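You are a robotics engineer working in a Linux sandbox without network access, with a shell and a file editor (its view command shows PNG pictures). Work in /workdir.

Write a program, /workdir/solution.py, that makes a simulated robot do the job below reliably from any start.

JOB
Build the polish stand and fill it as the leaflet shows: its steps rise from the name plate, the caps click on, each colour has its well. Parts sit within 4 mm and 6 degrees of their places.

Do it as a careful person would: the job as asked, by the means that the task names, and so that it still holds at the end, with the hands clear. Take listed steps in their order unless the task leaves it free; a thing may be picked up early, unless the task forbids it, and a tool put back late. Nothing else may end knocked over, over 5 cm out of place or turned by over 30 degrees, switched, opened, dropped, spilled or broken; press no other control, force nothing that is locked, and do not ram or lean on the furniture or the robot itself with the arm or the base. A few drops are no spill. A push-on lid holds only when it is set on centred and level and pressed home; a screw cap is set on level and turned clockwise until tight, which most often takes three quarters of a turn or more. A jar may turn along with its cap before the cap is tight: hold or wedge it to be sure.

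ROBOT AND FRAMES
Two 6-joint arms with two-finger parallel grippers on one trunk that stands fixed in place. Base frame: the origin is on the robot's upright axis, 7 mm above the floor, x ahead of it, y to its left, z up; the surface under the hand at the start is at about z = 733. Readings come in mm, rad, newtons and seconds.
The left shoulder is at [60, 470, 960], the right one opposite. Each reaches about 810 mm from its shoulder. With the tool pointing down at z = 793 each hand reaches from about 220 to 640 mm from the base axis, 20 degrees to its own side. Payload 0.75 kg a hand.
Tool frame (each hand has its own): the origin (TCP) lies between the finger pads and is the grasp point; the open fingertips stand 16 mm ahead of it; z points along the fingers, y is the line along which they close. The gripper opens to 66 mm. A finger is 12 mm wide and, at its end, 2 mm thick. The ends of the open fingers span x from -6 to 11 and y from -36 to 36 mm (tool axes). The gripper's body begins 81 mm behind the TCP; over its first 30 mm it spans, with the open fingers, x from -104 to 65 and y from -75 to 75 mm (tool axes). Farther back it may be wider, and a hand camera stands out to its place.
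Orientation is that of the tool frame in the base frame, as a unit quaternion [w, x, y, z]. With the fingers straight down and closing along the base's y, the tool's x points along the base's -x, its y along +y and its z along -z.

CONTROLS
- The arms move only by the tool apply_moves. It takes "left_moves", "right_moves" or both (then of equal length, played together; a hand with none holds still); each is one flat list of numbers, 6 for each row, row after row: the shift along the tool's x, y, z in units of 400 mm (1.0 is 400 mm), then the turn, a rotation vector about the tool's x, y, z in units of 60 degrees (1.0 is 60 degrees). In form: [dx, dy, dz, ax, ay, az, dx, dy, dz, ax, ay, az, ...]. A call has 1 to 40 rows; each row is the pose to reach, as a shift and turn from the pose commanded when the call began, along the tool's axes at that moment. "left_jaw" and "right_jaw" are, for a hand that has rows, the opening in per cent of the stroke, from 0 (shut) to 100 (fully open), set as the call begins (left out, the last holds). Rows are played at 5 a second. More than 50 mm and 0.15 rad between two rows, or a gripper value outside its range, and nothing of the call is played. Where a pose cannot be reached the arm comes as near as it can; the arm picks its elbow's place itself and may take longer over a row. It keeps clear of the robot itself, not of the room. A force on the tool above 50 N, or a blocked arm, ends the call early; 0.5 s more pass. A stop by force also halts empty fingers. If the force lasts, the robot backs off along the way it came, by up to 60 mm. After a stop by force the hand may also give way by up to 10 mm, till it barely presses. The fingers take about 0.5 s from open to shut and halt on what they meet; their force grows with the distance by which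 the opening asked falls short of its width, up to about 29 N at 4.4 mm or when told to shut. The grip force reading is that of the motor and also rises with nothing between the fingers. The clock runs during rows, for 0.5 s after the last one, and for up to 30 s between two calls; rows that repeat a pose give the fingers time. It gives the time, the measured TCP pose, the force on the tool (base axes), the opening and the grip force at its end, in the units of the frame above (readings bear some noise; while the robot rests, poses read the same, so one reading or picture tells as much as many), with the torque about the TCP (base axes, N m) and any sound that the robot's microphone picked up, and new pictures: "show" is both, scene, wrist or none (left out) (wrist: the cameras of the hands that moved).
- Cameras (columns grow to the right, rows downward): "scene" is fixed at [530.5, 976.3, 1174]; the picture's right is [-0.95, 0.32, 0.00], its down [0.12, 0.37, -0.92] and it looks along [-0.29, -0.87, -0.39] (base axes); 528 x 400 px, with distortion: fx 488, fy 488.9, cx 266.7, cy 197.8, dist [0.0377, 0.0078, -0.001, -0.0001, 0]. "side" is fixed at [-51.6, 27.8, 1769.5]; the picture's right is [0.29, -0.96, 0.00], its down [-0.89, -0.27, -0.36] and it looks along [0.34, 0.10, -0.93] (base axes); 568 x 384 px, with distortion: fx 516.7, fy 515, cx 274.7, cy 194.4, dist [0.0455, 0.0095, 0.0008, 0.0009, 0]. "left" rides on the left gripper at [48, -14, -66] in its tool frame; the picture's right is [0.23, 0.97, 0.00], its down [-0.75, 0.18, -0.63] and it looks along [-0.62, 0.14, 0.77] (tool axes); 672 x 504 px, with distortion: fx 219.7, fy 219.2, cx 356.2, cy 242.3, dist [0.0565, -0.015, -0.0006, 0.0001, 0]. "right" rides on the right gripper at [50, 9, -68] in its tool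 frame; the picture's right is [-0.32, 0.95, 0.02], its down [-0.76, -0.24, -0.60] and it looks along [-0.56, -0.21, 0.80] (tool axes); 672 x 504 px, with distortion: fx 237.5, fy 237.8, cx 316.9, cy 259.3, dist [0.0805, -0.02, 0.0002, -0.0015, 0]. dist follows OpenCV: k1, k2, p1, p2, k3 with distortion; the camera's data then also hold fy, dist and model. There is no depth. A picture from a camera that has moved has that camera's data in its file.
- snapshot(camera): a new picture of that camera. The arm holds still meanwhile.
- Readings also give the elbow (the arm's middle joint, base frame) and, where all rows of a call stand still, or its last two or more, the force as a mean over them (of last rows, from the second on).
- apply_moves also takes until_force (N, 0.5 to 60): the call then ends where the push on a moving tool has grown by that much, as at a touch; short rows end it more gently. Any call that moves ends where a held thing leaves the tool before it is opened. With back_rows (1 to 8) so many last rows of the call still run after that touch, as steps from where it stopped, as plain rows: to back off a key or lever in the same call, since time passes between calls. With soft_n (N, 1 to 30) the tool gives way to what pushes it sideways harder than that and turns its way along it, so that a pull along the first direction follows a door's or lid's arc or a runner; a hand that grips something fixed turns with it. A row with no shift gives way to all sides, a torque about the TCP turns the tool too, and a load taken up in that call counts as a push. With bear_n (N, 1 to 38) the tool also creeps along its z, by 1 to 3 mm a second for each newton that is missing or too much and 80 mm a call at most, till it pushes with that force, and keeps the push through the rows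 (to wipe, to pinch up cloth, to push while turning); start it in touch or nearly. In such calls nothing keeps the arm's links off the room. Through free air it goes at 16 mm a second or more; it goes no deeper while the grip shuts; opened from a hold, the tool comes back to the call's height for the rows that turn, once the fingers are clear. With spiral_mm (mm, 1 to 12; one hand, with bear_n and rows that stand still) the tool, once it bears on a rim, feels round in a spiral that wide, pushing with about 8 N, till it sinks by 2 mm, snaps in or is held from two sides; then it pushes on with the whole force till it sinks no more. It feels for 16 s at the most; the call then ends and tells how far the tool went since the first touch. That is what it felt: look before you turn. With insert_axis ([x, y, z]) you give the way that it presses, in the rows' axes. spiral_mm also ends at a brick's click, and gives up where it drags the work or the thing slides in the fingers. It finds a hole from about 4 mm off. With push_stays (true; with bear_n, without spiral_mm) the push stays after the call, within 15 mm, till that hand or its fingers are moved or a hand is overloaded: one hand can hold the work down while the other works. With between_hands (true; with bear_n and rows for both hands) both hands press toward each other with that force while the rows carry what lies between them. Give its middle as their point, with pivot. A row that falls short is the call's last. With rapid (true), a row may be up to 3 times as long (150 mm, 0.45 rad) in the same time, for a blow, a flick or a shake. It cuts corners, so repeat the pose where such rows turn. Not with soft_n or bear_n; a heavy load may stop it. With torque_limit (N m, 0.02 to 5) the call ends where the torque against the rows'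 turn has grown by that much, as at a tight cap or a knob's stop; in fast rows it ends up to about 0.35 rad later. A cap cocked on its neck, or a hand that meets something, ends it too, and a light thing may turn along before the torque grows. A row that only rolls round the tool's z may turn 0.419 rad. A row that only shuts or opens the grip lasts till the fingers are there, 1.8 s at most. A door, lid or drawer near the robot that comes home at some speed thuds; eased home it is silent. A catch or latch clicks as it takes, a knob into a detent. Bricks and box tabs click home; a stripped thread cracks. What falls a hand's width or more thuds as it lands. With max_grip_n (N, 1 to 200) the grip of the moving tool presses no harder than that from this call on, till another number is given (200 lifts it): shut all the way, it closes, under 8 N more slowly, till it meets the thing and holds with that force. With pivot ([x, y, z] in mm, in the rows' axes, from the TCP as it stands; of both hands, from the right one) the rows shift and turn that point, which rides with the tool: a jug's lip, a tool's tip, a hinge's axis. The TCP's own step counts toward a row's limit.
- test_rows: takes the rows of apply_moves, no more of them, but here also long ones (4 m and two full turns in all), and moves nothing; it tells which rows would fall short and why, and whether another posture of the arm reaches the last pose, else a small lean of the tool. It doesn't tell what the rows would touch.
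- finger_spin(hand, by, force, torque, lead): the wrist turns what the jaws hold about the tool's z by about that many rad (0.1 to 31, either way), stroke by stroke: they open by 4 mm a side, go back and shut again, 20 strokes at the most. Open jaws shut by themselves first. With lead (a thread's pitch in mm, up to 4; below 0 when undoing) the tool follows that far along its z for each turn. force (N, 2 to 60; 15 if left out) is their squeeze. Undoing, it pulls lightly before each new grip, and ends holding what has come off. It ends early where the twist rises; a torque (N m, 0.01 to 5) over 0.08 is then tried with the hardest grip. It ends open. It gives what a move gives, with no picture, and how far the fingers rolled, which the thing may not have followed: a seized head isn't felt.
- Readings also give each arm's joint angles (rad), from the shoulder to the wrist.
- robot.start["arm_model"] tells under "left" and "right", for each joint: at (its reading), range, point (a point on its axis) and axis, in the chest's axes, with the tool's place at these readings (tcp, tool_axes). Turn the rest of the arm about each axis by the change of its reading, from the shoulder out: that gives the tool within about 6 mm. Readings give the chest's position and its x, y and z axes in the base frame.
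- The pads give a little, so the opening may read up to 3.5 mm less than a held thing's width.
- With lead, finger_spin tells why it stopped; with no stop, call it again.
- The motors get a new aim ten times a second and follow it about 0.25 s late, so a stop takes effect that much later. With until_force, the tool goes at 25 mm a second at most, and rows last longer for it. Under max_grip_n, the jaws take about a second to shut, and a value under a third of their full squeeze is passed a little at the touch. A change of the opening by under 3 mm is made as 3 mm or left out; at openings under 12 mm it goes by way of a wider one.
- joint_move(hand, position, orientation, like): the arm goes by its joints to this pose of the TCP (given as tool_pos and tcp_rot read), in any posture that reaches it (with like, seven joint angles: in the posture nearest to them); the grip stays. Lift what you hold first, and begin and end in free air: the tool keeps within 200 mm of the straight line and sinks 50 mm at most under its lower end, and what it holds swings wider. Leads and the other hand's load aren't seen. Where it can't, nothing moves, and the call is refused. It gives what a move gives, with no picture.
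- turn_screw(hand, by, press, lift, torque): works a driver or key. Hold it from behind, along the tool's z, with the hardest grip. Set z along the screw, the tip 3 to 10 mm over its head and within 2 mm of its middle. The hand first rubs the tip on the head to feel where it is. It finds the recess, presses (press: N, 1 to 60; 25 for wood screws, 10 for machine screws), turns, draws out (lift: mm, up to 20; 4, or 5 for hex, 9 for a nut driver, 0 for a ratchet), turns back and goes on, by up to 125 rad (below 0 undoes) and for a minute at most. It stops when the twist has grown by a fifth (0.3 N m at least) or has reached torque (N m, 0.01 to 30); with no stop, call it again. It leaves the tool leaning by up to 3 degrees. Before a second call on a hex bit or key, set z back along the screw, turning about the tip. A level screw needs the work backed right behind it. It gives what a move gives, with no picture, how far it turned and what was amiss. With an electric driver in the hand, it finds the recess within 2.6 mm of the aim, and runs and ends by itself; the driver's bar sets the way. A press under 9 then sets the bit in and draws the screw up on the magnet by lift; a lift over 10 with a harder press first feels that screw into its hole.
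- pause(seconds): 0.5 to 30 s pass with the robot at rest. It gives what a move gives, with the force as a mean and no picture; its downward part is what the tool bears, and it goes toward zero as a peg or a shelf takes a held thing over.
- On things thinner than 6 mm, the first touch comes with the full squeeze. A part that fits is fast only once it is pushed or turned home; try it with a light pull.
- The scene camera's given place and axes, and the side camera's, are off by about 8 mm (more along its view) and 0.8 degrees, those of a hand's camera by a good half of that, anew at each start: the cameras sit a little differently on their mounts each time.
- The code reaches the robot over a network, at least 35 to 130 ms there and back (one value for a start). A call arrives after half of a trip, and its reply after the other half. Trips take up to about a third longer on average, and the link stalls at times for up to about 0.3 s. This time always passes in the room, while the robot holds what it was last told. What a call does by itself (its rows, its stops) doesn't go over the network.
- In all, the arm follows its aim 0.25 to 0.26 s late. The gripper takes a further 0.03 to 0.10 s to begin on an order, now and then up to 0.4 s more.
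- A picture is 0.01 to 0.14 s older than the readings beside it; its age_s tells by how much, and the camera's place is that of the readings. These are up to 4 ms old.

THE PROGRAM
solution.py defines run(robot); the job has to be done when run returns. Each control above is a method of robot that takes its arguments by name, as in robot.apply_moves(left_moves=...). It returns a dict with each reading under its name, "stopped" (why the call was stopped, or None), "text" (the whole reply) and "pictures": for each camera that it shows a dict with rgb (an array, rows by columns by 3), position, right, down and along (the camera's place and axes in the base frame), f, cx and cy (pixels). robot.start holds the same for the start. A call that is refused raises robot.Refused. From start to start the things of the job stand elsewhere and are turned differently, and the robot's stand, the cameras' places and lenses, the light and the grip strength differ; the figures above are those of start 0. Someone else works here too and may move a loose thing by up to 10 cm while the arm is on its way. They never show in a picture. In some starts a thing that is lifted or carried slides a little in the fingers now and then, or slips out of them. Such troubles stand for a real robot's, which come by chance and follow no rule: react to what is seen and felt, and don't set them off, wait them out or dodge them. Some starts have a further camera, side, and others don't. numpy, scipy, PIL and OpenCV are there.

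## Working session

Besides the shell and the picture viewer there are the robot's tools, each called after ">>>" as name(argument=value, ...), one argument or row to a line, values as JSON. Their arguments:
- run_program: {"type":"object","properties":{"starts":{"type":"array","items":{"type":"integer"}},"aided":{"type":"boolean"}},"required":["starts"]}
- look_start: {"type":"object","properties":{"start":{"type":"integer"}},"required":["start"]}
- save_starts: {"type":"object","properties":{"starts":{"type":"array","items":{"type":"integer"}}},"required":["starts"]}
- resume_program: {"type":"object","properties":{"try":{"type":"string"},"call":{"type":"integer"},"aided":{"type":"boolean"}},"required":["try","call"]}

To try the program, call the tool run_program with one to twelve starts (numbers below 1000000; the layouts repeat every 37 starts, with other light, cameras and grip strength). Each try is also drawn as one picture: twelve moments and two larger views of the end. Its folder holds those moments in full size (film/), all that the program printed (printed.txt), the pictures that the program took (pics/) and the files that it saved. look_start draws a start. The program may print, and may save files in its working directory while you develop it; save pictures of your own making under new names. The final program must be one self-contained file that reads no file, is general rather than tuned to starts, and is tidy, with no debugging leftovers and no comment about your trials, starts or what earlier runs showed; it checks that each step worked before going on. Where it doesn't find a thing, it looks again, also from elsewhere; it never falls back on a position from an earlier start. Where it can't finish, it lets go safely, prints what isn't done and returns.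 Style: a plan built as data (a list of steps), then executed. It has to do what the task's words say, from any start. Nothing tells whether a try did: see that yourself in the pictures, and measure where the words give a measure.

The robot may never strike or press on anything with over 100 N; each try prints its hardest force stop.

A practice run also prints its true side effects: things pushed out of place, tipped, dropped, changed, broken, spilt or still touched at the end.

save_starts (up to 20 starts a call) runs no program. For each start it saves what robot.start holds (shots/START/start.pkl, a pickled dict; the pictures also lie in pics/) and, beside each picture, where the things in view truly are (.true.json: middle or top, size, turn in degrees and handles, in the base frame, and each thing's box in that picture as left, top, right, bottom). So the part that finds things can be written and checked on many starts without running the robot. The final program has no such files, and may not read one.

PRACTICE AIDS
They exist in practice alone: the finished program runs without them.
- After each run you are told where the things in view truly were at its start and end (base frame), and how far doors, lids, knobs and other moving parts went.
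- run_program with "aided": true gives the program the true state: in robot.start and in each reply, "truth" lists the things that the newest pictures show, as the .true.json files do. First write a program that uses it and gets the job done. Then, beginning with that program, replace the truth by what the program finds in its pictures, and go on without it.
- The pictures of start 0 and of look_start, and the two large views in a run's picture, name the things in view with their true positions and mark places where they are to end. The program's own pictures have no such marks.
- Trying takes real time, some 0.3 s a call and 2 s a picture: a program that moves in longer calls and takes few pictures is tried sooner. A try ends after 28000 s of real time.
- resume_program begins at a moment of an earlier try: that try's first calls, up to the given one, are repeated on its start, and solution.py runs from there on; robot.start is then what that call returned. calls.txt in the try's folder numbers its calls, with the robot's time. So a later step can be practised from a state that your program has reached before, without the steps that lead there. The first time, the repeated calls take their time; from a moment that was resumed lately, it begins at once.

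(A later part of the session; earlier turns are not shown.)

View /workdir/view/a.png

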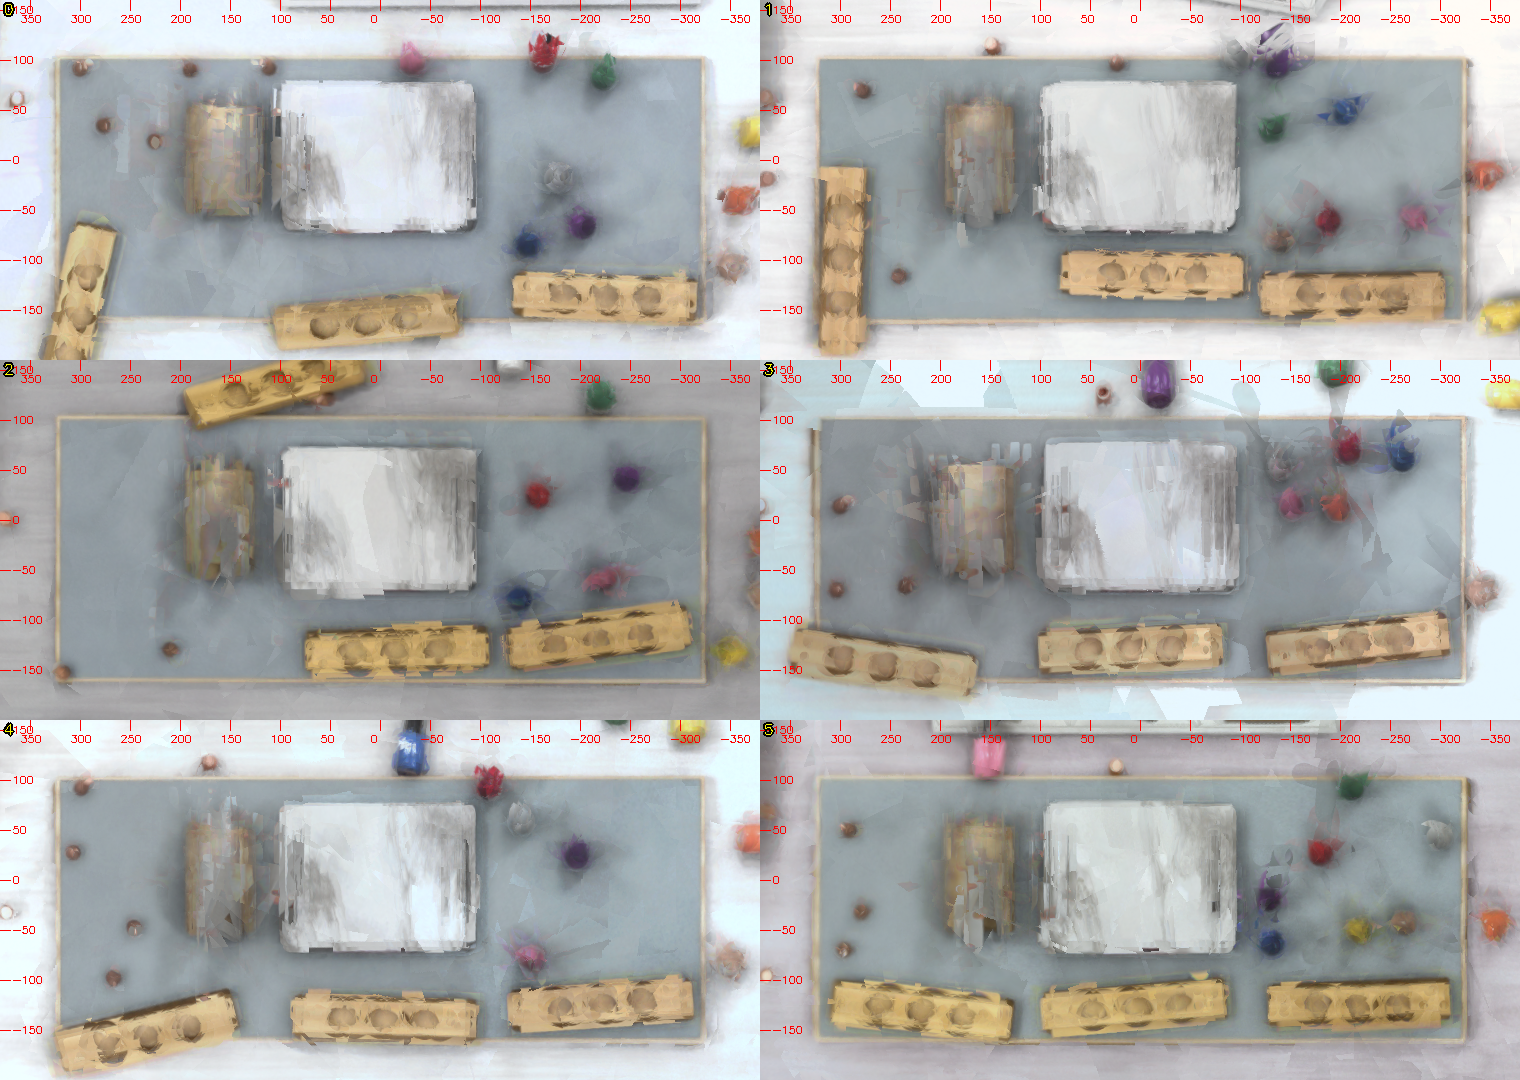

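```bash
cd /workdir && ls . src exp tools dev runs && wc -l src/* && cat src/00_header.py src/10_geometry.py src/20_linkage.py src/25_shapes.py src/27_parts.py
```

```text
.:
dev
exp
pics
py
runs
shots
solution.py
src
start0
tools
view

dev:
post.py
pre.py

exp:
e_measure.py
e_survey.py
lib0.py
lib1.py

runs:
002_start1
004_start0
005_start1
005_start13
005_start19
005_start27
005_start4
005_start7
006_start13
006_start9
007_start13
008_start13
009_start13
010_start0
011_start1
011_start12
011_start17
011_start19
011_start2
011_start23
011_start24
011_start27
011_start29
011_start30
011_start5
011_start8

src:
00_header.py
10_geometry.py
20_linkage.py
25_shapes.py
27_parts.py
30_views.py
32_fit.py
34_find.py
40_arm.py

tools:
ba.py
build.py
cal010.py
cam.py
data.py
env.py
fit2.py
fiterr.py
fr.py
fr2.py
fr3.py
fr4.py
montage.py
opt_survey.py
plot.py
testcal.py
truth.py
   16 src/00_header.py
  101 src/10_geometry.py
   56 src/20_linkage.py
   44 src/25_shapes.py
   91 src/27_parts.py
  191 src/30_views.py
  121 src/32_fit.py
  191 src/34_find.py
  127 src/40_arm.py
  938 total
"""Builds the polish stand and fills it as the leaflet shows."""

from functools import cached_property

import cv2
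import numpy as np
from numpy.linalg import norm
from scipy.ndimage import maximum_filter
from scipy.optimize import linear_sum_assignment
from scipy.sparse import csr_matrix
from scipy.spatial import cKDTree
from scipy.spatial.transform import Rotation


class Trouble(Exception):
    """A step did not work out; the text says why."""
# ---------------------------------------------------------------- poses (4 x 4, mm)

X, Y, Z = np.eye(3)


def unit(v):
    return v / np.maximum(norm(v, axis=-1, keepdims=True), 1e-9)


def dot(a, b):
    return np.einsum("...i,...i->...", a, b)


def frame(position=(0, 0, 0), rotation=np.eye(3)):
    position, rotation = np.asarray(position, float), np.asarray(rotation, float)
    pose = np.zeros(np.broadcast_shapes(position.shape[:-1], rotation.shape[:-2]) + (4, 4))
    pose[..., :3, :3], pose[..., :3, 3], pose[..., 3, 3] = rotation, position, 1
    return pose


def turn(axis, angle):
    """Turn about the axis named "x", "y" or "z"; the angle may be an array."""
    i, j = {"x": (1, 2), "y": (2, 0), "z": (0, 1)}[axis]
    pose = np.zeros(np.shape(angle) + (4, 4)) + np.eye(4)
    pose[..., i, i] = pose[..., j, j] = np.cos(angle)
    pose[..., j, i], pose[..., i, j] = np.sin(angle), -np.sin(angle)
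    return pose


def origin(pose):
    return pose[..., :3, 3]


def inverse(pose):
    back = np.swapaxes(pose[..., :3, :3], -1, -2)
    return frame(-dot(back, origin(pose)[..., None, :]), back)


def carry(pose, points):
    """Points (n, 3) given in a pose's own axes, in the axes that the pose is given in."""
    points = np.asarray(points, float)
    if points.ndim == 1:
        return pose[..., :3, :3] @ points + origin(pose)
    return points @ np.swapaxes(pose[..., :3, :3], -1, -2) + origin(pose)[..., None, :]


def nudge(pose, step):
    """Shift by step[:3] and turn about the pose's own origin by the rotation vector step[3:]."""
    step = np.asarray(step, float)
    spin = Rotation.from_rotvec(step[..., 3:]).as_matrix()
    return frame(origin(pose) + step[..., :3], spin @ pose[..., :3, :3])


def between(first, second):
    """The step that nudges the first pose into the second."""
    spin = second[..., :3, :3] @ np.swapaxes(first[..., :3, :3], -1, -2)
    return np.concatenate([origin(second) - origin(first), Rotation.from_matrix(spin).as_rotvec()], -1)


def raised(pose, height):
    return frame(np.multiply.outer(height, Z)) @ pose


def heading(vector):
    return np.arctan2(vector[..., 1], vector[..., 0])


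def angle_between(a, b):
    return np.arctan2(norm(np.cross(a, b), axis=-1), dot(a, b))


def swing(pose, source, target):
    """The pose after the least turn about its origin that takes one direction into another."""
    axis = np.cross(source, target)
    if norm(axis) < 1e-6:
        axis = np.cross(source, [0.6, 0.64, 0.48])
    return nudge(pose, np.r_[0, 0, 0, unit(axis) * angle_between(source, target)])


def grid(*axes):
    return np.stack(np.meshgrid(*axes, indexing="ij"), -1).astype(float)


def combinations(*axes):
    return grid(*axes).reshape(-1, len(axes))


def straight(first, second, count=12):
    return nudge(first, np.outer(np.linspace(0, 1, count), between(first, second)))


def pointing(position, yaw=0, tilt=0, spin=0):
    """A tool pose: fingers down, then tipped toward the yaw and spun about themselves (degrees)."""
    return (frame(position) @ turn("z", np.radians(yaw)) @ turn("y", np.pi - np.radians(tilt))
            @ turn("z", np.radians(spin)))


def upright_axes(x):
    """Axes with this x, a level y and a z that points upward."""
    x, y = unit(x), unit(np.cross(Z, x))
    return np.array([x, y, np.cross(x, y)]).T
# ---------------------------------------------------------------- arm kinematics

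MOVING = [0, 1, 3, 4, 5, 6]


class Linkage:
    """One arm's links. Angles: waist, shoulder, elbow, forearm roll, wrist pitch, tool roll."""

    def __init__(self, model, chest):
        points, axes = np.array(model["point"]), np.array(model["axis"])
        mirror = np.sign(axes[0, 2])
        self.signs = np.array([mirror, 1, 1, mirror, 1, mirror])
        self.shoulder = points[1] + chest
        upper = points[3] - points[1]
        self.upper, self.fore = norm(upper), norm(points[5] - points[3])
        self.hand = norm(model["tcp"] - points[5])
        self.crook = np.arctan2(np.cross(Z, upper) @ axes[1], upper[2]) - model["at"][1]
        self.low, self.high = np.array(model["range"])[MOVING].T
        self.low[[2, 4]] = self.crook + 0.1, 0.15

    def links(self, angles):
        """The pose of the link behind each joint."""
        a = np.moveaxis(angles, -1, 0)
        waist = frame(self.shoulder) @ turn("z", a[0])
        upper = waist @ turn("y", a[1] + self.crook)
        fore = upper @ frame(self.upper * Z) @ turn("y", a[2] - self.crook)
        rolled = fore @ frame(self.fore * Z) @ turn("z", a[3])
        wrist = rolled @ turn("y", a[4])
        return waist, upper, fore, rolled, wrist, wrist @ frame(self.hand * Z) @ turn("z", a[5])

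    def tool(self, angles):
        return self.links(angles)[-1]

    def rates(self, angles, point):
        """Shift of a point on the hand and turn of the hand for each joint's radian (6 x 6)."""
        links = self.links(angles)
        axes = np.array([link[:3, k] for link, k in zip(links, (2, 1, 1, 2, 1, 2))])
        return np.c_[np.cross(axes, point - origin(np.array(links))), axes].T

    def angles(self, pose):
        """Joint angles for tool poses; out of reach they are those of the outstretched arm."""
        wrist = origin(pose) - self.hand * pose[..., :3, 2] - self.shoulder
        cosine = (dot(wrist, wrist) - self.upper ** 2 - self.fore ** 2) / (2 * self.upper * self.fore)
        bend = np.arccos(np.clip(cosine, -1, 1))
        waist = heading(wrist)
        lean = (np.arctan2(norm(wrist[..., :2], axis=-1), wrist[..., 2])
                - np.arctan2(self.fore * np.sin(bend), self.upper + self.fore * np.cos(bend)))
        m = turn("y", -lean - bend) @ turn("z", -waist) @ pose
        return np.stack([waist, lean - self.crook, bend + self.crook,
                         np.arctan2(m[..., 1, 2], m[..., 0, 2]),
                         np.arccos(np.clip(m[..., 2, 2], -1, 1)),
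                         np.arctan2(m[..., 2, 1], -m[..., 2, 0])], -1)

    def slack(self, angles):
        """How far the tightest joint is from its limit (rad); below zero it is past it."""
        return np.minimum(angles - self.low, self.high - angles).min(-1)
# ---------------------------------------------------------------- shapes

def prism_distance(points, half, radius):
    """Signed distance from an upright box with rounded corners, or from a cylinder."""
    x, y = abs(points[..., 0]) - (half[0] - radius), abs(points[..., 1]) - (half[1] - radius)
    flat = np.hypot(np.maximum(x, 0), np.maximum(y, 0)) + np.minimum(np.maximum(x, y), 0) - radius
    tall = abs(points[..., 2]) - half[2]
    return np.hypot(np.maximum(flat, 0), np.maximum(tall, 0)) + np.minimum(np.maximum(flat, tall), 0)


def box_points(xs, ys, zs, spacing):
    """Points on the faces of a box."""
    ticks = [np.linspace(a, b, int(np.ceil(abs(b - a) / spacing)) + 1) for a, b in (xs, ys, zs)]
    points = combinations(*ticks)
    return points[((points == points[0]) | (points == points[-1])).any(1)]


def finger_points():
    """A finger's surface; y counts outward from its pad."""
    #         z, pad from and to x, back from and to x, thickness
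    cuts = np.array([(-72, -19, 19, -19, 19, 27), (-45, -19, 19, -28, 28, 27),
                     (-28, -15, 17, -21, 22, 21), (16, -2, 10, -2, 10, 2)], float)
    points = []
    for z in (16, 12, 8, 3, -2, -8, -14, -21, -28, -36, -45, -54, -63, -72):
        a, b, c, d, thick = (np.interp(z, cuts[:, 0], column) for column in cuts.T[1:])
        ring = np.array([(a, 0, z), (b, 0, z), (d, thick, z), (c, thick, z), (a, 0, z)])
        for start, end in zip(ring, ring[1:]):
            points.extend(np.linspace(start, end, int(norm(end - start) / (7 - z / 9)) + 2)[:-1])
    return np.array(points)


FINGER = finger_points()
PALM = np.r_[box_points((-25, 25), (-75, 75), (-98, -72), 14),
             box_points((-104, -55), (-22, 22), (-135, -96), 17),
             box_points((-35, 35), (-35, 35), (-230, -130), 35)]


def fingers(opening):
    return [(FINGER + Y * opening / 2) * [1, side, 1] for side in (1, -1)]


def hand_points(opening, mount):
    camera = carry(mount, box_points((-9, 9), (-9, 9), (-22, -2), 10))
    return np.concatenate(fingers(opening) + [PALM, camera])
# ---------------------------------------------------------------- the parts, at their nominal size

class Piece:
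    """A convex prism with rounded corners; its profile lists (height, inset) from the bottom up.

    With one level only it is a mark on another piece. `look` tells how it stands out in a picture.
    """

    def __init__(self, look, place, half, radius, profile):
        self.look, self.radius, self.solid = look, radius, len(profile) > 1
        bottom, top = profile[0][0], profile[-1][0]
        self.middle, self.half = np.r_[place, (bottom + top) / 2], np.r_[half, (top - bottom) / 2]
        count = 32 if radius else 4
        way = turn("z", (np.arange(count) + 0.5) * 2 * np.pi / count)[:, :2, 0]
        core = place + np.sign(way) * (self.half[:2] - radius)
        self.corners = np.concatenate([np.c_[core + way * (radius - inset), np.full(count, z)]
                                       for z, inset in profile])

    def distance(self, points):
        return prism_distance(points - self.middle, self.half, self.radius)


def slab(look, place, half, *heights, radius=0):
    return Piece(look, place, half, radius, [(z, 0) for z in heights])


def turned(look, place, radius, *profile):
    return Piece(look, place, (radius, radius), radius, profile)


class Kind:
    """A rigid shape. Its origin is the middle of its underside."""

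    def __init__(self, name, pieces):
        self.name, self.pieces = name, pieces
        self.solids = [piece for piece in pieces if piece.solid]
        self.corners = np.concatenate([piece.corners for piece in pieces])
        self.height = self.corners[:, 2].max()
        self.extent = norm(self.corners - Z * self.height / 2, axis=1).max()


STEP, TREADS, TAB, PEG = 44.0, (30.0, 58.5, 87.0), 12.0, 21.0
SPAN, WELL_PITCH, WELL_FLOOR = 76.5, 42.0, 3.0

BASE = Kind("base", [slab(None, (0, 0), (71.8, 94.4), 0, 15, radius=8),
                     slab("light", (0, 0), (71.8, 94.4), 15, radius=8)]
            + [slab("dark", (0, y), (43.5, 4.3), 15) for y in (-SPAN, SPAN)])
SIDE = Kind("side", [slab(None, (0, 0), (44, 4), 0, TAB)]
            + [slab("plain", ((k - 1) * STEP, 0), (STEP / 2, 4), TAB, z) for k, z in enumerate(TREADS)]
            + [turned("copper", ((k - 1) * STEP, 0), 3.1, (z, 0), (z + PEG - 3, 0), (z + PEG, 1.5))
               for k, z in enumerate(TREADS)])
SHELF = Kind("shelf", [slab("bamboo", (0, 0), (21, 91), 0, 13, radius=3)]
             + [turned("dark", (0, y), 3.8, (13, 0)) for y in (-SPAN, SPAN)]
             + [turned("dark", (0, k * WELL_PITCH), 14.5, (13, 0)) for k in (-1, 0, 1)])
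CAP = Kind("cap", [turned("copper", (0, 0), 7.6, (0, 0), (9, 0), (12.4, 1.5)),
                   turned("dark", (0, 0), 4, (0, 0))])
BOTTLE = Kind("bottle", [turned("plain", (0, 0), 13.8, (0, 1.8), (3, 0), (28, 0), (33, 1.8), (36, 5.5)),
                         turned("dark", (0, 0), 8.1, (36, 0), (66, 0.7), (67, 1.5))])


class Part:
    """A thing of some kind, at some pose and of some scale."""

    def __init__(self, kind, pose, scale=1.0):
        self.kind, self.pose, self.scale = kind, pose, scale
        self.support, self.seen, self.backing = 0.0, 0, np.zeros(len(kind.pieces))

    def at(self, pose):
        return Part(self.kind, pose, self.scale)

    def point(self, local):
        return carry(self.pose, np.multiply(local, self.scale))

    def local(self, points):
        return (points - origin(self.pose)) @ self.pose[:3, :3] / self.scale

    @property
    def middle(self):
        return self.point(Z * self.kind.height / 2)

    @property
    def up(self):
        return self.pose[:3, 2]

    @property
    def lowest(self):
        return self.point(self.kind.corners)[:, 2].min()

    def distance(self, points):
        local = self.local(points)
        return self.scale * np.min([piece.distance(local) for piece in self.kind.solids], 0)
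```

```bash
cd /workdir && cat src/30_views.py src/32_fit.py
```

```text
# ---------------------------------------------------------------- pictures and self-calibration

# Expected size of an arm's unknown errors: six joint offsets, six joint gains and the shift
# and turn of its camera on the bracket.
ERROR_SIZE = np.r_[np.radians([0.7, 0.7, 0.7, 3, 1.2, 1.5]), [0.003] + [0.006] * 4 + [0.001],
                   [4.0] * 3, [0.007] * 3]
MID_POSTURE = np.array([0, 0.5, 1.2, 0, 1.4, 0])
VIEW_SLACK = np.array([0.35] * 3 + [0.0009] * 3)
LENS_LIMIT = 3.0
SIFT_SHIFT = 0.25
LOOKS = ("anything", "copper", "bamboo", "dark")


class View:
    """A hand camera's picture, with the readings that went with it."""

    def __init__(self, arm, picture):
        self.arm, self.angles, self.opening = arm, arm.angles, arm.opening
        self.rgb = np.ascontiguousarray(picture["rgb"], np.uint8)
        axes = np.array([picture["right"], picture["down"], picture["along"]]).T
        self.read = frame(picture["position"], Rotation.from_matrix(axes).as_matrix())
        self.read_tool = arm.read
        self.focal = np.array([picture["f"], picture.get("fy", picture["f"])])
        self.centre = np.array([picture["cx"], picture["cy"]])
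        self.lens = np.array(picture.get("dist", np.zeros(5)), float)
        self.extra = np.zeros(6)
        self.locate()

    def locate(self):
        """Work out the true poses of camera and tool from the arm's present calibration."""
        correction = self.arm.correction(self.angles)
        self.tool = correction @ self.read_tool
        self.mounted = correction @ self.read @ nudge(np.eye(4), self.arm.errors[12:])
        self.pose = nudge(self.mounted, self.extra)
        self.eye = origin(self.pose)

    def project(self, points):
        """Pixels of points; those behind or far beside the camera land outside the picture."""
        local = (points - self.eye) @ self.pose[:3, :3]
        depth = np.maximum(local[..., 2], 1e-3)
        x, y = local[..., 0] / depth, local[..., 1] / depth
        shrink = np.minimum(1, 6 / np.maximum(np.hypot(x, y), 1))
        x, y = x * shrink, y * shrink
        r = np.minimum(x * x + y * y, LENS_LIMIT)
        k1, k2, p1, p2, k3 = self.lens
        radial = 1 + r * (k1 + r * (k2 + r * k3))
        bent = np.stack([x * radial + 2 * p1 * x * y + p2 * (r + 2 * x * x),
                         y * radial + p1 * (r + 2 * y * y) + 2 * p2 * x * y], -1)
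        return bent * self.focal + self.centre

    def bearings(self, pixels):
        """Unit directions of pixels in the camera's axes."""
        flat = ((np.asarray(pixels, float) - self.centre) / self.focal).reshape(-1, 1, 2)
        flat = cv2.undistortPointsIter(flat, np.eye(3), self.lens, None, None, (3, 20, 1e-6))[:, 0]
        return unit(np.c_[flat, np.ones(len(flat))])

    def rays(self, pixels):
        return self.bearings(pixels) @ self.pose[:3, :3].T

    def clear(self, margin):
        """A mask of the pixels that lie so far from the fingers and from the picture's rim."""
        mask = np.ones(self.rgb.shape[:2], np.uint8)
        for finger in fingers(self.opening):
            corners = self.project(carry(self.tool, finger)).astype(np.int32)
            cv2.fillConvexPoly(mask, cv2.convexHull(corners), 0)
        return cv2.erode(mask, np.ones((2 * margin + 1,) * 2), borderValue=0)

    @cached_property
    def classes(self):
        """For each pixel, one bit for each of the LOOKS."""
        colours = cv2.GaussianBlur(self.rgb.astype(np.float32), (0, 0), 0.7) / self.arm.white
        red, yellow = np.moveaxis(-np.diff(np.log(colours + 8)), 2, 0)
        bright = np.maximum(np.maximum(colours[..., 0], colours[..., 1]), colours[..., 2])
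        copper = (red > 0.1) & (red < 0.55) & (yellow > -0.03) & (yellow < red + 0.03) & (bright > 70)
        bamboo = (red > 0) & (yellow > 0.15) & (yellow > red - 0.03)
        dark = (bright < 85) & (abs(red) < 0.17) & (abs(yellow) < 0.17)
        return (self.clear(4) * (1 + 2 * copper + 4 * bamboo + 8 * dark)).astype(np.uint8)

    def mask(self, look):
        return self.classes >> LOOKS.index(look) & 1

    def shows(self, look, pixels):
        """1 where pixels have the look, -1 where they have not and 0 where nothing is to be seen."""
        pixels = np.clip(pixels + 0.5, 0, np.array(self.classes.shape[::-1]) - 1).astype(int)
        bits = self.classes[pixels[..., 1], pixels[..., 0]].astype(np.int8)
        return 2 * (bits >> LOOKS.index(look) & 1) - (bits & 1)

    def colours(self, points):
        """White-balanced colours at points (rows, columns, 3); NaN where they are out of sight."""
        pixels = self.project(points).astype(np.float32)
        colours = cv2.remap(self.rgb, pixels, None, cv2.INTER_LINEAR) / self.arm.white
        colours[self.shows("anything", pixels) == 0] = np.nan
        return colours

    def find_features(self):
        sift = cv2.SIFT_create(contrastThreshold=0.015)
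        keys, codes = sift.detectAndCompute(cv2.cvtColor(self.rgb, cv2.COLOR_RGB2GRAY), self.clear(12))
        if len(keys) < 10:
            return False
        best = np.argsort([-key.response for key in keys])[:900]
        self.spots = self.bearings([np.subtract(keys[k].pt, SIFT_SHIFT) for k in best])
        self.codes = codes[best].astype(np.uint8)
        return True


def white_of(views):
    """A camera's colour cast; most of what it sees is white or grey."""
    pixels = np.concatenate([view.rgb[::6, ::6].reshape(-1, 3) for view in views])
    logs = np.log(pixels[(pixels.max(1) < 225) & (pixels.min(1) > 30)] + 1.0)
    return np.exp(np.median(logs - logs.mean(1, keepdims=True), 0)).astype(np.float32)


def nearest_views(views, point, count=8):
    """The views that show a point largest."""
    showing = [view for view in views if view.shows("anything", view.project(point)) > 0]
    return sorted(showing, key=lambda view: norm(view.eye - point) / view.focal[0])[:count]


def root_codes(view):
    codes = view.codes.astype(np.float32)
    return np.sqrt(codes / np.maximum(codes.sum(1, keepdims=True), 1))


class Calibration:
    """Finds the arms' errors from features that several of their pictures share."""

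    def __init__(self, arms):
        self.arms, self.views = arms, []
        self.pairs, self.spots = np.zeros((0, 2), int), np.zeros((0, 2, 3))

    def add(self, view, partners=None):
        if not view.find_features():
            return
        codes, rows = root_codes(view), np.arange(len(view.spots))
        for index in range(len(self.views)) if partners is None else partners:
            other = self.views[index]
            likeness = codes @ root_codes(other).T
            mate = likeness.argmax(1)
            best = likeness[rows, mate]
            mutual = likeness.max(0)[mate] == best
            likeness[rows, mate] = 0
            doubt = (1 - best) / np.maximum(1 - likeness.max(1), 1e-6)
            good = np.flatnonzero(mutual & (doubt < 0.55))
            if len(good) >= 8:
                good = good[np.linspace(0, len(good) - 1, min(len(good), 50)).astype(int)]
                self.pairs = np.r_[self.pairs, [[len(self.views), index]] * len(good)]
                self.spots = np.r_[self.spots, np.stack([view.spots[good], other.spots[mate[good]]], 1)]
        self.views.append(view)

    def misses(self):
        """By what angle the two rays of each match miss, and how that changes with both poses."""
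        poses = np.array([view.pose for view in self.views])[self.pairs]
        a, b = np.moveaxis(dot(poses[..., :3, :3], self.spots[..., None, :]), 1, 0)
        span = origin(poses[:, 1]) - origin(poses[:, 0])
        turn_a, turn_b = np.cross(a, np.cross(b, span)), np.cross(b, np.cross(span, a))
        size = np.sqrt(dot(turn_a, turn_a) + dot(turn_b, turn_b)) + 5
        normal = np.cross(a, b)
        shift = normal - unit(span) * dot(normal, unit(span))[:, None]
        return dot(span, normal) / size, np.c_[-shift, turn_a, shift, turn_b] / size[:, None]

    def sensitivity(self):
        """How every view's pose changes with the arms' errors."""
        table = np.zeros((len(self.views), 6, len(self.arms), len(ERROR_SIZE)))
        for block, view in zip(table, self.views):
            joints = view.arm.linkage.rates(view.arm.true_angles(view.angles), view.eye)
            block[:, self.arms.index(view.arm)] = np.c_[
                joints, joints * (view.angles - MID_POSTURE), np.kron(np.eye(2), view.pose[:3, :3])]
        return table.reshape(6 * len(self.views), -1)

    def solve(self, gates):
        """Robust Gauss-Newton steps, one for each gate; gives the number of matches that agree."""
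        count = len(self.views)
        columns = (self.pairs[:, :, None] * 6 + np.arange(6)).ravel()
        prior = np.r_[np.tile(ERROR_SIZE, len(self.arms)), np.tile(VIEW_SLACK, count)] ** -2
        for gate in gates:
            miss, slope = self.misses()
            weight = 1 / (1 + (miss / gate) ** 2) / max(gate, 0.002)
            rows = csr_matrix(((slope * weight[:, None]).ravel(), columns, np.arange(len(miss) + 1) * 12),
                              (len(miss), 6 * count))
            curve, pull = (rows.T @ rows).toarray(), rows.T @ (miss * weight)
            link = self.sensitivity()
            mixed = link.T @ curve
            now = np.concatenate([arm.errors for arm in self.arms] + [view.extra for view in self.views])
            now = now - np.linalg.solve(np.block([[mixed @ link, mixed], [mixed.T, curve]]) + np.diag(prior),
                                        np.r_[link.T @ pull, pull] + prior * now)
            for arm, errors in zip(self.arms, now[:-6 * count].reshape(len(self.arms), -1)):
                arm.errors = errors
            for view, extra in zip(self.views, now[-6 * count:].reshape(-1, 6)):
                view.extra = extra
                view.locate()
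        return int(np.sum(abs(self.misses()[0]) < 0.002))
# ---------------------------------------------------------------- fitting a part to pictures

SIGHT = np.r_[1.5, 3.5, np.arange(7, 170, 6)]
ACROSS = np.arange(-15, 16)


def hidden(points, eye, others):
    """Which points other parts hide from the eye."""
    rays = points[:, None] + unit(eye - points)[:, None] * SIGHT[:, None]
    covered = np.zeros(len(points), bool)
    for other in others:
        near = np.flatnonzero(norm(rays[:, ::3] - other.middle, axis=2).min(1) < other.kind.extent + 12)
        if len(near):
            covered[near] |= other.distance(rays[near]).min(1) < -0.3
    return covered


def outline(part, view, others=()):
    """Visible points of a part's outline (in its own axes), their outward way in the picture
    and the piece that each belongs to."""
    points, tangents, owners = [], [], []
    for number, piece in enumerate(part.kind.pieces):
        if piece.look is None:
            continue
        pixels = view.project(part.point(piece.corners)).astype(np.float32)
        order = cv2.convexHull(pixels, returnPoints=False)[:, 0]
        order = np.r_[order, order[0]]
        length = np.r_[0, np.cumsum(norm(np.diff(pixels[order], axis=0), axis=1))]
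        if cv2.contourArea(pixels[order]) <= 0.9 * length[-1]:
            continue
        count = int(np.clip(length[-1] / 4, 10, 70))
        marks = np.interp((np.arange(count) + 0.5) / count * length[-1], length, np.arange(len(order)))
        start, end = piece.corners[order[marks.astype(int)]], piece.corners[order[marks.astype(int) + 1]]
        points.extend(start + (end - start) * (marks % 1)[:, None])
        tangents.extend(unit(end - start))
        owners.extend([number] * count)
    points, tangents, owners = np.reshape(points, (-1, 3)), np.reshape(tangents, (-1, 3)), np.array(owners, int)
    pixels = view.project(part.point(points))
    keep = np.flatnonzero(view.shows("anything", pixels) > 0)
    rays = points[keep, None] + unit(part.local(view.eye) - points[keep])[:, None] * SIGHT[:, None]
    looks = np.array([piece.look for piece in part.kind.pieces])[owners[keep]]
    covered = hidden(part.point(points[keep]), view.eye, others)
    for number, piece in enumerate(part.kind.pieces):
        if piece.solid:
            seam = (looks == piece.look) & (piece.distance(points[keep]) < 0.5)
            covered |= (owners[keep] != number) & (seam | (piece.distance(rays).min(1) < -0.1))
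    keep = keep[~covered]
    along = unit(view.project(part.point(points[keep] + 0.2 * tangents[keep])) - pixels[keep])
    return points[keep], along[:, ::-1] * [1, -1], owners[keep]


def edges_across(view, pixels, outward, stride, looks):
    """Places (pixels outward) and strengths (0 to 1) of the edges that cross short lines."""
    line = pixels[:, None] + (outward * stride[:, None])[:, None] * ACROSS[:, None]
    aside = (outward[:, ::-1] * [1, -1])[:, None]
    colours = sum(cv2.remap(view.rgb, (line + k * aside).astype(np.float32), None, cv2.INTER_LINEAR)
                  .astype(np.float32) for k in (-0.8, 0, 0.8)) / 3
    change = (2 * (colours[:, 1:-3] - colours[:, 3:-1]) + colours[:, :-4] - colours[:, 4:]) / 3
    size = norm(change, axis=2)
    before, peak, after = size[:, :-2], size[:, 1:-1], size[:, 2:]
    lighter = change[:, 1:-1].sum(2) > 0
    warmth = np.log((colours[..., 0] + 8) / (colours[..., 2] + 8))
    warmer = warmth[:, :-6] - warmth[:, 6:] > 0.015
    looks = looks[:, None]
    fitting = np.select([looks == "dark", looks == "light", looks == "plain"], [~lighter, lighter, True], warmer)
    fitting &= (peak >= before) & (peak > after) & (view.shows("anything", line[:, 3:-3]) > 0)
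    fine = np.clip((after - before) / np.maximum(2 * (2 * peak - before - after), 1e-6), -0.5, 0.5)
    return (ACROSS[3:-3] + fine) * stride[:, None], fitting * peak ** 2 / (peak ** 2 + 20 ** 2), 1 - 2.0 * lighter


def gather_edges(part, views, axes, reach, others):
    """For each outline point: the edges near it, the pixels to a mm there, its piece, and how
    it moves when the part shifts, turns (both in the given axes) and grows."""
    found = []
    looks = np.array([piece.look for piece in part.kind.pieces])
    for view in views:
        local, outward, owners = outline(part, view, others)
        if len(local):
            points = part.point(local)
            pixels = view.project(points)
            slope = np.stack([dot(view.project(points + 0.1 * axis) - pixels, outward) / 0.1
                              for axis in axes[:3, :3].T], 1)
            grow = dot(slope, (points - origin(part.pose)) @ axes[:3, :3])
            zoom = norm(slope, axis=1)
            found.append(edges_across(view, pixels, outward, np.maximum(0.55, reach * zoom / 12), looks[owners])
                         + (zoom, owners, np.c_[slope, np.cross(carry(inverse(axes), points), slope), grow]))
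    return [np.concatenate(column) for column in zip(*found)]


def fit(part, views, play, reaches=(6, 2), axes=None, growth=0.0, others=()):
    """The part, moved so that its outline lies on the pictures' edges.

    `play` is how far it is likely to be off along and about the axes. The result's `support`
    is the share of its visible outline that has an edge, and `seen` is how much was visible.
    """
    axes = frame(part.middle) if axes is None else axes
    spread = np.r_[play, growth, 0.3]
    result, total = part.at(part.pose), np.zeros(8)
    for reach in reaches:
        found = gather_edges(result, views, axes, reach, others)
        if not found:
            return part.at(part.pose)
        place, strength, glare, zoom, owners, moves = found
        start = total[:7].copy()
        for blur in np.geomspace(reach / 2, max(reach / 10, 0.3), 8):
            miss = place - (moves @ ((total[:7] - start) * spread[:7]))[:, None] - glare * total[7] * spread[7]
            width = np.maximum(blur * zoom, 0.6)
            belief = strength * np.exp(-0.5 * (miss / width[:, None]) ** 2)
            belief *= strength / (belief.sum(1, keepdims=True) + 0.1)
            weight = belief.sum(1) + 1e-9
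            rows = np.c_[moves, dot(belief, glare) / weight] * spread
            weighted = rows.T * weight / (0.6 + width ** 2)
            total += np.linalg.solve(weighted @ rows + np.eye(8), weighted @ (dot(belief, miss) / weight) - total)
        step = (total[:7] - start) * spread[:7]
        result.pose = axes @ nudge(np.eye(4), step[:6]) @ inverse(axes) @ result.pose
        result.scale *= 1 + step[6]
    backing = (strength * (abs(miss) < np.maximum(0.6 * zoom, 0.9)[:, None])).max(1)
    result.support, result.seen = backing.mean(), len(backing)
    result.backing = np.array([backing[owners == k].sum() / max(np.sum(owners == k), 8)
                               for k in range(len(part.kind.pieces))])
    return result
```

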